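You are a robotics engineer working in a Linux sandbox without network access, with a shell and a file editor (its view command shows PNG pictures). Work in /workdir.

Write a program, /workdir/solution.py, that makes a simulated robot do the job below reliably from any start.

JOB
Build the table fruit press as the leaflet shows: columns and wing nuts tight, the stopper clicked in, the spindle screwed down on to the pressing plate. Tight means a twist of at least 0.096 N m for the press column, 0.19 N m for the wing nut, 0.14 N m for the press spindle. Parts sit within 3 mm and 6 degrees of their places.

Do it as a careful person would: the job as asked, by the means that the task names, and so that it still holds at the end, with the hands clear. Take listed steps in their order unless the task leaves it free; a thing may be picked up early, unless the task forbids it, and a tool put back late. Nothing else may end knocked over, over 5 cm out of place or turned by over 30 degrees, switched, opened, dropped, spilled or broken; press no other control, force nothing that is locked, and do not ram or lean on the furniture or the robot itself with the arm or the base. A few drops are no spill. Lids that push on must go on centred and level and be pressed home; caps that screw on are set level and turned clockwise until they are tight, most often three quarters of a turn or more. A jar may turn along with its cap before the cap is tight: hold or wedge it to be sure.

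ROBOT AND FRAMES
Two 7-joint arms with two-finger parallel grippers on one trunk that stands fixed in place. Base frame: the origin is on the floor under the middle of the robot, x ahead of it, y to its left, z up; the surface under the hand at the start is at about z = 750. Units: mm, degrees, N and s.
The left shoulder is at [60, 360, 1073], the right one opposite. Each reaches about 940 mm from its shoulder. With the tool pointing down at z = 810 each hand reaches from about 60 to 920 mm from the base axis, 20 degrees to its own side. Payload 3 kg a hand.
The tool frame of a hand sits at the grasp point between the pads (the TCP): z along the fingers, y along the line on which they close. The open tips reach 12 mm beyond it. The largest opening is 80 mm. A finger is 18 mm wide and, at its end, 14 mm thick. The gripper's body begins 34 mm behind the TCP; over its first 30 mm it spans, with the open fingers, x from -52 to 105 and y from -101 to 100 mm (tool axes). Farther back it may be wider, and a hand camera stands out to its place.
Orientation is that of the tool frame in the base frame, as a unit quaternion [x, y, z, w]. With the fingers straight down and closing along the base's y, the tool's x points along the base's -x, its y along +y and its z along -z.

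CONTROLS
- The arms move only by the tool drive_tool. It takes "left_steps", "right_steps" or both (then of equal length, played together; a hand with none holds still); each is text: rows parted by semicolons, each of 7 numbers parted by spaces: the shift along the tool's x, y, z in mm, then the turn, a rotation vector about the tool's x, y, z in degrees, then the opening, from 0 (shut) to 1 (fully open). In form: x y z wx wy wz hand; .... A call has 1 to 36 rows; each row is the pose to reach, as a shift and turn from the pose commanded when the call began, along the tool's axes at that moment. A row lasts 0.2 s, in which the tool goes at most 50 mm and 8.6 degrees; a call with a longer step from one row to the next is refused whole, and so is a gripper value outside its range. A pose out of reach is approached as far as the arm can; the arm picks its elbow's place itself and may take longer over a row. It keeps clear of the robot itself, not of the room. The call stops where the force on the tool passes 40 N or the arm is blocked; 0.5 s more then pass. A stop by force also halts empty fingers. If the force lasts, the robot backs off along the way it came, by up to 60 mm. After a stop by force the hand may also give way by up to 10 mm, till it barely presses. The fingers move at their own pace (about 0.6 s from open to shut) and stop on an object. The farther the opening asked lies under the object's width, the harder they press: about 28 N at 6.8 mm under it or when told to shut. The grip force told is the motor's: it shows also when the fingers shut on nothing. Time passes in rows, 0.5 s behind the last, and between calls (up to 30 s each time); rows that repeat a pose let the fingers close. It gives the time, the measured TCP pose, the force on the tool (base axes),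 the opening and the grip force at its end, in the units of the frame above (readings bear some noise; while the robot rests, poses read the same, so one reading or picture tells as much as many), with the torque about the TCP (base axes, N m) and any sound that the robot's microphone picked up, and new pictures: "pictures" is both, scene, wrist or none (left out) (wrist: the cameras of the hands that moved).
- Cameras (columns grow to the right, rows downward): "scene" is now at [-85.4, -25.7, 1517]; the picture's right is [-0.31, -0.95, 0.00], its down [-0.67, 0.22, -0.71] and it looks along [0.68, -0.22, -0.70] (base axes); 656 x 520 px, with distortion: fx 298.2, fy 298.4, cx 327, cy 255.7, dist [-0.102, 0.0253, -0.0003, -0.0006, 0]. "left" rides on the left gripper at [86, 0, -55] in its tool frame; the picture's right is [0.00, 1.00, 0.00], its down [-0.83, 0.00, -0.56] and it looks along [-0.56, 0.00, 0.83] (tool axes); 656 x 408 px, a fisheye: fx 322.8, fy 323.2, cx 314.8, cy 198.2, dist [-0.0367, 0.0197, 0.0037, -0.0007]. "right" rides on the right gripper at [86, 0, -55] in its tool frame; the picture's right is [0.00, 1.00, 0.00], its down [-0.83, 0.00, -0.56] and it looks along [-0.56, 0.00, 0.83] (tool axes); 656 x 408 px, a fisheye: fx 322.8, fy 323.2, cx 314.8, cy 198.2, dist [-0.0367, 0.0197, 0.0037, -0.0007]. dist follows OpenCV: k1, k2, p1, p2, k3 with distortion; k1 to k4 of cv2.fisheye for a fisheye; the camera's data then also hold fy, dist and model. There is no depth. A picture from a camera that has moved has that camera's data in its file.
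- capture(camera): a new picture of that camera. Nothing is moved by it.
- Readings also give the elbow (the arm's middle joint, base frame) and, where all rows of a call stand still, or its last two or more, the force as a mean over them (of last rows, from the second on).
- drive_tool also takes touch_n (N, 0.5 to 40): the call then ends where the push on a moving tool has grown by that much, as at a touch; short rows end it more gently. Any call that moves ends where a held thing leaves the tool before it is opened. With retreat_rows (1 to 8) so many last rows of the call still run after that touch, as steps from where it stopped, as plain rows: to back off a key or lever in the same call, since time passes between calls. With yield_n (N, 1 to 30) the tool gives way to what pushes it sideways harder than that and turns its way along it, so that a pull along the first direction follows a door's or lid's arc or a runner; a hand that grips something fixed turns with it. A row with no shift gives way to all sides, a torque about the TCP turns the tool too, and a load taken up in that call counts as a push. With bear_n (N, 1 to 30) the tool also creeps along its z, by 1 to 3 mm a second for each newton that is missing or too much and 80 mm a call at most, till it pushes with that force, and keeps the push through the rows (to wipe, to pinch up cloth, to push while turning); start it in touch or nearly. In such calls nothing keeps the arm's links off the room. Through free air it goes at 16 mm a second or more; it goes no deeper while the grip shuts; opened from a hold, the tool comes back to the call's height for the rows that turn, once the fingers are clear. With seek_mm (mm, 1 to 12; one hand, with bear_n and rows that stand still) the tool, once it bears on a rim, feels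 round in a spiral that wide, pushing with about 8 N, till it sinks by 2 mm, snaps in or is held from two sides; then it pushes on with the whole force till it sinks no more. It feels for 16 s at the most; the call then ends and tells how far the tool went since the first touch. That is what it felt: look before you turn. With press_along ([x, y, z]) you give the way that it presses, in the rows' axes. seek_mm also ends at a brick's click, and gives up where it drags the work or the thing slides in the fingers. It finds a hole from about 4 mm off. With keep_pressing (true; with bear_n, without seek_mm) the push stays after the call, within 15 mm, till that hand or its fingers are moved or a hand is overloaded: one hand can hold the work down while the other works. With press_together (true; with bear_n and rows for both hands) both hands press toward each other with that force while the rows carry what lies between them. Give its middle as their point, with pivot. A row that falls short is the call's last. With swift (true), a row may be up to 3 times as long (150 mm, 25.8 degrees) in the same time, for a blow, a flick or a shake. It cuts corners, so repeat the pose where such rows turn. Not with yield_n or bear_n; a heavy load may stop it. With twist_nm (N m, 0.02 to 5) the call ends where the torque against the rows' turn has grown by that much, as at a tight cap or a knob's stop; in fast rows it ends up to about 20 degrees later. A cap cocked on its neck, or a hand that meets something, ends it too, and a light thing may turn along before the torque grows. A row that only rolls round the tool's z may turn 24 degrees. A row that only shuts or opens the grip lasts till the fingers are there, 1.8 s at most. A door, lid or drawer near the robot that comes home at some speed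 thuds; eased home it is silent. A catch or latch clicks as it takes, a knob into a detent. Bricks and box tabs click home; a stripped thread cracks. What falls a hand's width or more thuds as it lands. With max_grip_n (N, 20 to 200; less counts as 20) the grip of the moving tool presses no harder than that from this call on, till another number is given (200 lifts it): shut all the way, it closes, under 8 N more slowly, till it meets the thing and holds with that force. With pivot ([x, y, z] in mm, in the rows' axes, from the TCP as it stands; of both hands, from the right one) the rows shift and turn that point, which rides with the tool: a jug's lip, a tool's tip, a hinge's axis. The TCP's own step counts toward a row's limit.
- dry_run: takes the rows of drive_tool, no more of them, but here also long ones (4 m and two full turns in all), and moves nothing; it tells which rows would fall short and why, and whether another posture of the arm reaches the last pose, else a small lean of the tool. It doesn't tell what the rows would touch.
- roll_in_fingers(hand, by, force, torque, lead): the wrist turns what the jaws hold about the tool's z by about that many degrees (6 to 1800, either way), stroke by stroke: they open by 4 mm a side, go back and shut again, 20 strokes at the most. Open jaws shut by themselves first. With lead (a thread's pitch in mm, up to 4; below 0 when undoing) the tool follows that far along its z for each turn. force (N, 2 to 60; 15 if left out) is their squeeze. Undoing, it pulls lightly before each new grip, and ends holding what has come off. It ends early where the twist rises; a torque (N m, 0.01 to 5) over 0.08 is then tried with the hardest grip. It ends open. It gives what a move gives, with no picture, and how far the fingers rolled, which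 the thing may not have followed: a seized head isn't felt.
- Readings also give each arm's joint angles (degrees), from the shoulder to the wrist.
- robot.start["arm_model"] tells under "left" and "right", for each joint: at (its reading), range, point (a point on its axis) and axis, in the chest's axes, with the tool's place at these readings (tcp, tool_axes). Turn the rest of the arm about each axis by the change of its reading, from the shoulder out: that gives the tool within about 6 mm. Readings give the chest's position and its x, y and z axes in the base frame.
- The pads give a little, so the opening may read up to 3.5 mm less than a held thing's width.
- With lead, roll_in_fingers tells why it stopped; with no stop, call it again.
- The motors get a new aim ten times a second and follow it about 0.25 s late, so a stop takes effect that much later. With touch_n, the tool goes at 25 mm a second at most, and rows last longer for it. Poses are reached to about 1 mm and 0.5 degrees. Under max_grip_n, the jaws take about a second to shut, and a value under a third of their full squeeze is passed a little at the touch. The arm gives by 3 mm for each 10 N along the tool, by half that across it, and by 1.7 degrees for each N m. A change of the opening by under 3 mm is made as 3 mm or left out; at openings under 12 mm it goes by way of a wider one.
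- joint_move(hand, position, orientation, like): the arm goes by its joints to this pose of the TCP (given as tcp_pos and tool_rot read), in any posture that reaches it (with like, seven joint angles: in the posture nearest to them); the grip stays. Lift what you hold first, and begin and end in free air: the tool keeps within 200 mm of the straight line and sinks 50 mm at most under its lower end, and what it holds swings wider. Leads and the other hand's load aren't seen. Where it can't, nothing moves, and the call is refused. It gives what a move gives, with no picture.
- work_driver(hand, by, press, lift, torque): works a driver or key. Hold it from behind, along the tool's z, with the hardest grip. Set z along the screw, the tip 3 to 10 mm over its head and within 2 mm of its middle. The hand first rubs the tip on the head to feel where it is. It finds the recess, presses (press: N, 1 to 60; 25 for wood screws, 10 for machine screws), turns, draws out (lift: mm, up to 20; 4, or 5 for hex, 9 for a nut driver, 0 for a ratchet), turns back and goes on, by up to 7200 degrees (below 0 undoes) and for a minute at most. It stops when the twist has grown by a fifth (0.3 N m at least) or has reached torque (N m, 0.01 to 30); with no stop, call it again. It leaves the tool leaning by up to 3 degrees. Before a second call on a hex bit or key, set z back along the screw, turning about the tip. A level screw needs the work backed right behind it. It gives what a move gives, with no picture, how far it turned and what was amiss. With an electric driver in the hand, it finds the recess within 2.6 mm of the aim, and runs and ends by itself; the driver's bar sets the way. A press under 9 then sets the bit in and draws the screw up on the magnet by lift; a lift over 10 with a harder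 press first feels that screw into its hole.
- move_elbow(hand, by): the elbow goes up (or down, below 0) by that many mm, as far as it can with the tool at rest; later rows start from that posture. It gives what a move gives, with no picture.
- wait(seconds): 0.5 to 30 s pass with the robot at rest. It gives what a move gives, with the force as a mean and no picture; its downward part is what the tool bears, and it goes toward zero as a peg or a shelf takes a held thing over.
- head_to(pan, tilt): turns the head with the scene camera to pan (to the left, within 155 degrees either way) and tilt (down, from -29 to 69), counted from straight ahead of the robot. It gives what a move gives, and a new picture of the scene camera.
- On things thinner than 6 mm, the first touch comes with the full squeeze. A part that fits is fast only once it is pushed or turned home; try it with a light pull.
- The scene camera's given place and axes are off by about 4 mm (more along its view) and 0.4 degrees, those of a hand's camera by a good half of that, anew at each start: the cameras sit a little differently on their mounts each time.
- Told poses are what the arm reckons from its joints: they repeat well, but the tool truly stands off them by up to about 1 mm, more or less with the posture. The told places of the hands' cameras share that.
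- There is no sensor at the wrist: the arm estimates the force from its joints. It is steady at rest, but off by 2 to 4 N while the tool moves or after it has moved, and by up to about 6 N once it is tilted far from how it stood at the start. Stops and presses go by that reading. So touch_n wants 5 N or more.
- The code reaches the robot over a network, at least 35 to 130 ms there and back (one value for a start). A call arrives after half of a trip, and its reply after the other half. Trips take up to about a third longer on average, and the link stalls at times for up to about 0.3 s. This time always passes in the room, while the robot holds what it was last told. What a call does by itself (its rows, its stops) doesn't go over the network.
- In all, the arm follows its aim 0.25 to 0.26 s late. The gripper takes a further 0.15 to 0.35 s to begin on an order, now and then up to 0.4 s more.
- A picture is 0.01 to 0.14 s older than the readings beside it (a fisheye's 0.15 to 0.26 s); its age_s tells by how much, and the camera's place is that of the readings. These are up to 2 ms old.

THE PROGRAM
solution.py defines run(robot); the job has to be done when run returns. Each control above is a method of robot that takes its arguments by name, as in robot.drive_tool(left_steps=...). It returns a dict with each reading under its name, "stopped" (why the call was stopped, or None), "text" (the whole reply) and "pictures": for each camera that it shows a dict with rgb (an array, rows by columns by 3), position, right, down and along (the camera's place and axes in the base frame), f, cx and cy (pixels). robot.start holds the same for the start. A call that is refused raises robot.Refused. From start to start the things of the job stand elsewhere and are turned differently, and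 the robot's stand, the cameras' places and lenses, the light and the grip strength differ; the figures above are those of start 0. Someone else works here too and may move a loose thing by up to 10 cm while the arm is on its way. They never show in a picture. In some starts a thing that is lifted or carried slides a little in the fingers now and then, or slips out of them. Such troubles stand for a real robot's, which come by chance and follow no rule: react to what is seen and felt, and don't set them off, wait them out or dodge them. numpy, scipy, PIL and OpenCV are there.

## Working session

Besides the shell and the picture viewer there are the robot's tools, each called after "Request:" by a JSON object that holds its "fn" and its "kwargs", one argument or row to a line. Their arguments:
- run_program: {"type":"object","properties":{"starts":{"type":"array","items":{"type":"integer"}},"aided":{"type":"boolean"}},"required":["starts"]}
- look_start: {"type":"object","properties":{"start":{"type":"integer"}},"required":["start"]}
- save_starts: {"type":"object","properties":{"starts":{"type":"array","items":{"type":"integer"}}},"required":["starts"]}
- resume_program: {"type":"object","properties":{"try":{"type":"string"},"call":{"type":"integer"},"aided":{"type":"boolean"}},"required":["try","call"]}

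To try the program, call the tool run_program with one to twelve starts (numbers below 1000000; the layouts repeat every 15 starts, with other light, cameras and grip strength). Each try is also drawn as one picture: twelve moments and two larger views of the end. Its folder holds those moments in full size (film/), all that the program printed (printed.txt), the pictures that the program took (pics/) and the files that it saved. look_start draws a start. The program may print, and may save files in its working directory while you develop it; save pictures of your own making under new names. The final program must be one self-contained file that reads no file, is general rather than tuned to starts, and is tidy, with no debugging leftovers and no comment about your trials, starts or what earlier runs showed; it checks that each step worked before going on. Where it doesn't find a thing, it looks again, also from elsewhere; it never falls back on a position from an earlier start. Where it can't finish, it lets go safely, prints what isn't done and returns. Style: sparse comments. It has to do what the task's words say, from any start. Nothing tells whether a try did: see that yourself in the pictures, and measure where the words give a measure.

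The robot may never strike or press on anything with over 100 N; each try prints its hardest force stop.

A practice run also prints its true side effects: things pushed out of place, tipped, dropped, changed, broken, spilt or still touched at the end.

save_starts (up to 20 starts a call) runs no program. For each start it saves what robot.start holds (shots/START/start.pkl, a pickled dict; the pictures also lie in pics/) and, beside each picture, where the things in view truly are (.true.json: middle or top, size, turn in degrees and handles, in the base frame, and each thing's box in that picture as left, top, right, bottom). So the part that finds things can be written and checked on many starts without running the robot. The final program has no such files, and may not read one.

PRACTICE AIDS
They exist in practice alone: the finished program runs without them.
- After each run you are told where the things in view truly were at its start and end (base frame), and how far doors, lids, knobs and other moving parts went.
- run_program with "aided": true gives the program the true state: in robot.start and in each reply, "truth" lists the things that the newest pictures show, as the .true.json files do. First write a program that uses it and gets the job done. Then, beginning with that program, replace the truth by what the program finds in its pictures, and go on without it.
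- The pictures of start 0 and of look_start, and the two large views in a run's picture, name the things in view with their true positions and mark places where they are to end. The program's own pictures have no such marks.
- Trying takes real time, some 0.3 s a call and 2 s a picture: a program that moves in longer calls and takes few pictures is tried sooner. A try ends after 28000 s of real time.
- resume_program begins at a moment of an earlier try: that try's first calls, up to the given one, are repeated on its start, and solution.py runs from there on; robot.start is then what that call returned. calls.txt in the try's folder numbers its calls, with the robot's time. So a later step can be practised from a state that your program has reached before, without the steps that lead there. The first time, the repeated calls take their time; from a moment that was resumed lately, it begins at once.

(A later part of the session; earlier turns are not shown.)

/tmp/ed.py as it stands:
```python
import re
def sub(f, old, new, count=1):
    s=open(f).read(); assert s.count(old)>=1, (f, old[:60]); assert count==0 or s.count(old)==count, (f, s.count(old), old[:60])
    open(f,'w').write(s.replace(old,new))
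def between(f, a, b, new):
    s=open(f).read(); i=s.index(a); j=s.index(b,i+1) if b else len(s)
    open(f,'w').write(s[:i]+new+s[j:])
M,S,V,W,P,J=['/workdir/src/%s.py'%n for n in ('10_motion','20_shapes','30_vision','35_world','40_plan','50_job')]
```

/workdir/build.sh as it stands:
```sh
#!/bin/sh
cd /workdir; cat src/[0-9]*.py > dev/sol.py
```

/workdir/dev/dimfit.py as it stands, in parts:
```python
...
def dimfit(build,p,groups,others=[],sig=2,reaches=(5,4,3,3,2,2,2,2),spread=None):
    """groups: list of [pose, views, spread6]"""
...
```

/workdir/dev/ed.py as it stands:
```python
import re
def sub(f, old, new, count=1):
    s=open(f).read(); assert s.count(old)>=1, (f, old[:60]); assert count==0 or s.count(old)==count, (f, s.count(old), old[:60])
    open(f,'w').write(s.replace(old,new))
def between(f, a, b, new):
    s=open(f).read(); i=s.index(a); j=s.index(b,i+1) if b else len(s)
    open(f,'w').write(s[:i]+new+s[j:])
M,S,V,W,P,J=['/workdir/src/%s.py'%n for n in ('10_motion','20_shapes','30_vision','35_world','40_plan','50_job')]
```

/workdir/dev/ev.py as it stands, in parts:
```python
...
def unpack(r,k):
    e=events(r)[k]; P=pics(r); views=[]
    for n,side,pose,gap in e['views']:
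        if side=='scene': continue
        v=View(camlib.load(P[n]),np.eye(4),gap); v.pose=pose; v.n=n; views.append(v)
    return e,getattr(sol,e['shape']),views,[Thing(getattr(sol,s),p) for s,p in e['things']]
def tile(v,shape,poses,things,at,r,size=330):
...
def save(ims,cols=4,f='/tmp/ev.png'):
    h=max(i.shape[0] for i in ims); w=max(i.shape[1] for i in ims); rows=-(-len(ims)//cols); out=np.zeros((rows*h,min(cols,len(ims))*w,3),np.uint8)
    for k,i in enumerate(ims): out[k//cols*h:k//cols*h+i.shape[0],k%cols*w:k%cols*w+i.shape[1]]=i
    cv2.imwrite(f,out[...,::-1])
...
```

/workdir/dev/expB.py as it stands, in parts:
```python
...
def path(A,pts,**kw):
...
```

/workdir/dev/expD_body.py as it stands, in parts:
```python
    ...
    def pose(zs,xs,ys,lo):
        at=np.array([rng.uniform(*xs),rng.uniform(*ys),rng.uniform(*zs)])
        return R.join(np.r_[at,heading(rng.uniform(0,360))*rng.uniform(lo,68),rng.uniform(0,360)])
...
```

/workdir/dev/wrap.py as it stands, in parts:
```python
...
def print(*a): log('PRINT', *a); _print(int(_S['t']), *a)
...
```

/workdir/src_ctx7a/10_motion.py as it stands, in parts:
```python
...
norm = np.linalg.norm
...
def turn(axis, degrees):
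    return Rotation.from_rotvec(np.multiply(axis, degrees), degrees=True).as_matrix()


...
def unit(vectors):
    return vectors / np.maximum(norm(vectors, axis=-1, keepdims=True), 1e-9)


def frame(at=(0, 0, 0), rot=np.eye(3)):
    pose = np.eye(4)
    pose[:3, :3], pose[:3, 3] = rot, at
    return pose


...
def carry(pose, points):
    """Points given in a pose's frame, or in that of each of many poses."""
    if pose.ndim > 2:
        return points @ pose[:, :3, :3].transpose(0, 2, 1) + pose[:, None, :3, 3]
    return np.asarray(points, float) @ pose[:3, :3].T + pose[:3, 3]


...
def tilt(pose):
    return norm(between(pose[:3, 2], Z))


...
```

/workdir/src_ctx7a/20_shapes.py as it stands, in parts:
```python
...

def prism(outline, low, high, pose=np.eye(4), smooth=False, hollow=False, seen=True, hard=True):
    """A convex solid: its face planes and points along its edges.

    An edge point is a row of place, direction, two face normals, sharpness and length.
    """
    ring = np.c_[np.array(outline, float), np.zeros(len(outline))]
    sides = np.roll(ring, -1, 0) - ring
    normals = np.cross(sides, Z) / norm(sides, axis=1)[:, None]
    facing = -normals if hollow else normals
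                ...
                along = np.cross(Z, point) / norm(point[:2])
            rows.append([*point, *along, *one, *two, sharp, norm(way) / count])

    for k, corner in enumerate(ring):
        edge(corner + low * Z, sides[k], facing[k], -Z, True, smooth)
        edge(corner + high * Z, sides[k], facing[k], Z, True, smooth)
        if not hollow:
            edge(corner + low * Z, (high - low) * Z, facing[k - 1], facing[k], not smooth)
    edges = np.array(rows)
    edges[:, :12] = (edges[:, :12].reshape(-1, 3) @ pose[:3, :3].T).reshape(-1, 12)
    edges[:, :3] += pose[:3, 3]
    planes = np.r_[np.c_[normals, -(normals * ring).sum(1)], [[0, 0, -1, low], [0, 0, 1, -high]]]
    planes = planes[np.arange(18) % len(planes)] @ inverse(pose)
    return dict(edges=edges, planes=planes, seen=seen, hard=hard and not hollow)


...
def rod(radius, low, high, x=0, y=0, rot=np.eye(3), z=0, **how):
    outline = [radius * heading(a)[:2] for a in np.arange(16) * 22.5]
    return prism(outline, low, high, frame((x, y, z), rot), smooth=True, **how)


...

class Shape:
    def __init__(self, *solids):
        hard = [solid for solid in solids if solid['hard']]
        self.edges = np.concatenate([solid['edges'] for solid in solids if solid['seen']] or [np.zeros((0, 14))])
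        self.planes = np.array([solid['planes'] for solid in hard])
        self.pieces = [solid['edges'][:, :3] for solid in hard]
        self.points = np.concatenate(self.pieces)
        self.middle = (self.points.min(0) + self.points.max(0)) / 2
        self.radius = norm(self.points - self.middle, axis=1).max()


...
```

View /tmp/ev.png

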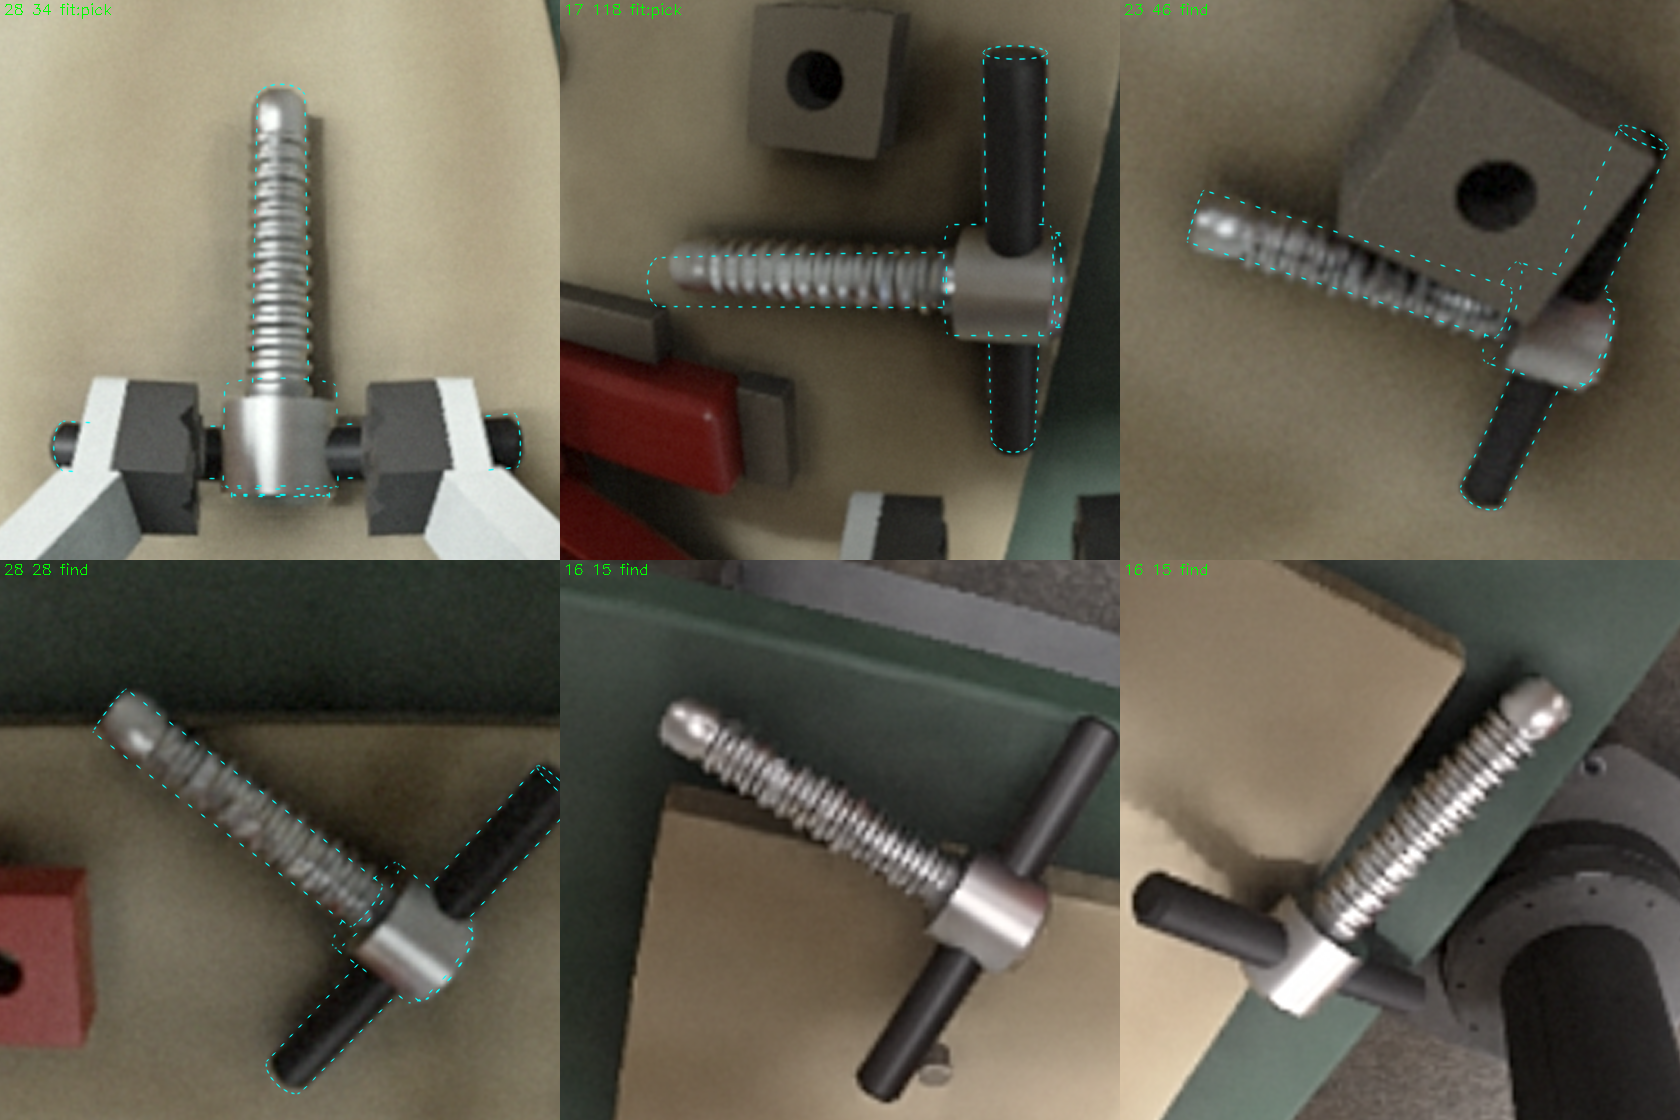

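```bash
cd /workdir && cp -r src src_ctx8a && python3 - <<'E'
import sys; sys.path.insert(0,'dev')
from ed import *
sub(S,'''class Shape:
''','''def lathe(*profile):
    """The outline, for the eye alone, of a smooth body with these radii at these heights."""
    points = np.array([(radius, 0, z) for radius, z in profile], float)
    ways = np.diff(points, axis=0)
    normals, lengths = unit(np.cross(Y, ways)), norm(ways, axis=1)
    rows = [[*point, *Y, *one, *two, 0, 0.39 * point[0]] for point, one, two in zip(points[1:], normals, normals[1:])]
    for point, way, normal, length, count in zip(points, ways, normals, lengths, np.ceil(lengths / 3)):
        rows += [[*(point + way * share), *unit(way), *turn(Z, -11.25) @ normal, *turn(Z, 11.25) @ normal, 0, length / count]
                 for share in (np.arange(count) + 0.5) / count]
    edges = [turned_edges(np.array(rows), frame(rot=turn(Z, 22.5 * k))) for k in range(16)]
    return dict(edges=np.concatenate(edges), seen=True, hard=False)


class Shape:
''')
sub(S,'''    edges = np.array(rows)
    edges[:, :12] = (edges[:, :12].reshape(-1, 3) @ pose[:3, :3].T).reshape(-1, 12)
    edges[:, :3] += pose[:3, 3]
''','')
sub(S,"    return dict(edges=edges, planes=planes,","    return dict(edges=placed(np.array(rows), pose), planes=planes,")
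sub(S,"turned_edges(","placed(")
sub(S,'''def prism(''','''def placed(edges, pose):
    vectors = (edges[:, 3:12].reshape(-1, 3) @ pose[:3, :3].T).reshape(-1, 9)
    return np.c_[carry(pose, edges[:, :3]), vectors, edges[:, 12:]]


def prism(''')
E
sh build.sh; cat > /tmp/a.py <<'E'
import sys; sys.path.insert(0,'/workdir/dev')
from ev import *
from dimfit import dimfit
def build(t,r,rs,h0,h1,rh,rt,h2,rb,lb):
    return Shape(lathe((0,t),(2,t+.4),(3.7,t+1.6),(rs-.3,t+3.4),(rs,t+5),(r,12),(r,h0)),rod(2.5,0,3,seen=False),rod(4.9,3,63,seen=False),rod(rh,h0,h1),rod(rt,h2,h2+.1),rod(rb,-lb,lb,rot=turn(Y,90),z=71.7))
G=[];O=[]
for run,k in [('28',28),('28',33),('28',34),('20',26),('22',38),('17',122),('17',123),('26',51),('26',56),('20',31)]:
    e,shape,views,things=unpack('014_start'+run,k); G.append([e['p1'],views,(3,3,1.5,2,2,3)])
Sh,P=dimfit(build,dict(t=0,r=5.3,rs=5,h0=63,h1=78.5,rh=10,rt=8.5,h2=79.4,rb=4.8,lb=41),G)
print([(round(p[2,3],1),round(tilt(p),1)) for p in P])
ims=[]
for g,p in zip(G,P):
    for v in g[1][:1]: ims.append(tile(v,Sh,[(p,(0,255,255))],[],carry(p,Sh.middle),52,400))
save(ims[:8],4)
E
python3 /tmp/a.py
```

```text
t=-1.06(0.10) r=4.81(0.03) rs=4.79(0.07) h0=62.58(0.05) h1=78.88(0.04) rh=9.79(0.04) rt=9.86(0.05) h2=78.82(0.04) rb=4.87(0.02) lb=41.47(0.04)
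[[ 0.48 -0.39 -0.27 -1.1   0.71 -0.1 ]
 [ 0.03 -0.05  0.26  0.13 -0.04 -0.01]
 [-0.06 -0.12  0.41  0.31 -0.17 -0.1 ]
 [ 0.13 -0.51 -1.25  0.63  0.05 -0.38]
 [ 0.21 -0.57  0.15 -0.72  1.04 -0.23]
 [-1.15 -0.17  0.12  0.7   0.09 -0.32]
 [-0.02  1.13  0.67 -0.72  0.47 -0.23]
 [-0.25  0.75  0.56  0.17  0.56 -0.59]
 [ 0.06  0.83  0.44  0.54 -0.88  0.8 ]
 [-0.05 -0.83  0.19 -0.    0.93 -0.78]]
[(np.float64(766.4), np.float64(84.7)), (np.float64(767.9), np.float64(86.2)), (np.float64(768.2), np.float64(86.3)), (np.float64(766.1), np.float64(85.7)), (np.float64(767.8), np.float64(86.9)), (np.float64(767.7), np.float64(86.0)), (np.float64(767.8), np.float64(85.3)), (np.float64(755.9), np.float64(86.3)), (np.float64(756.0), np.float64(86.6)), (np.float64(756.4), np.float64(86.9))]
```

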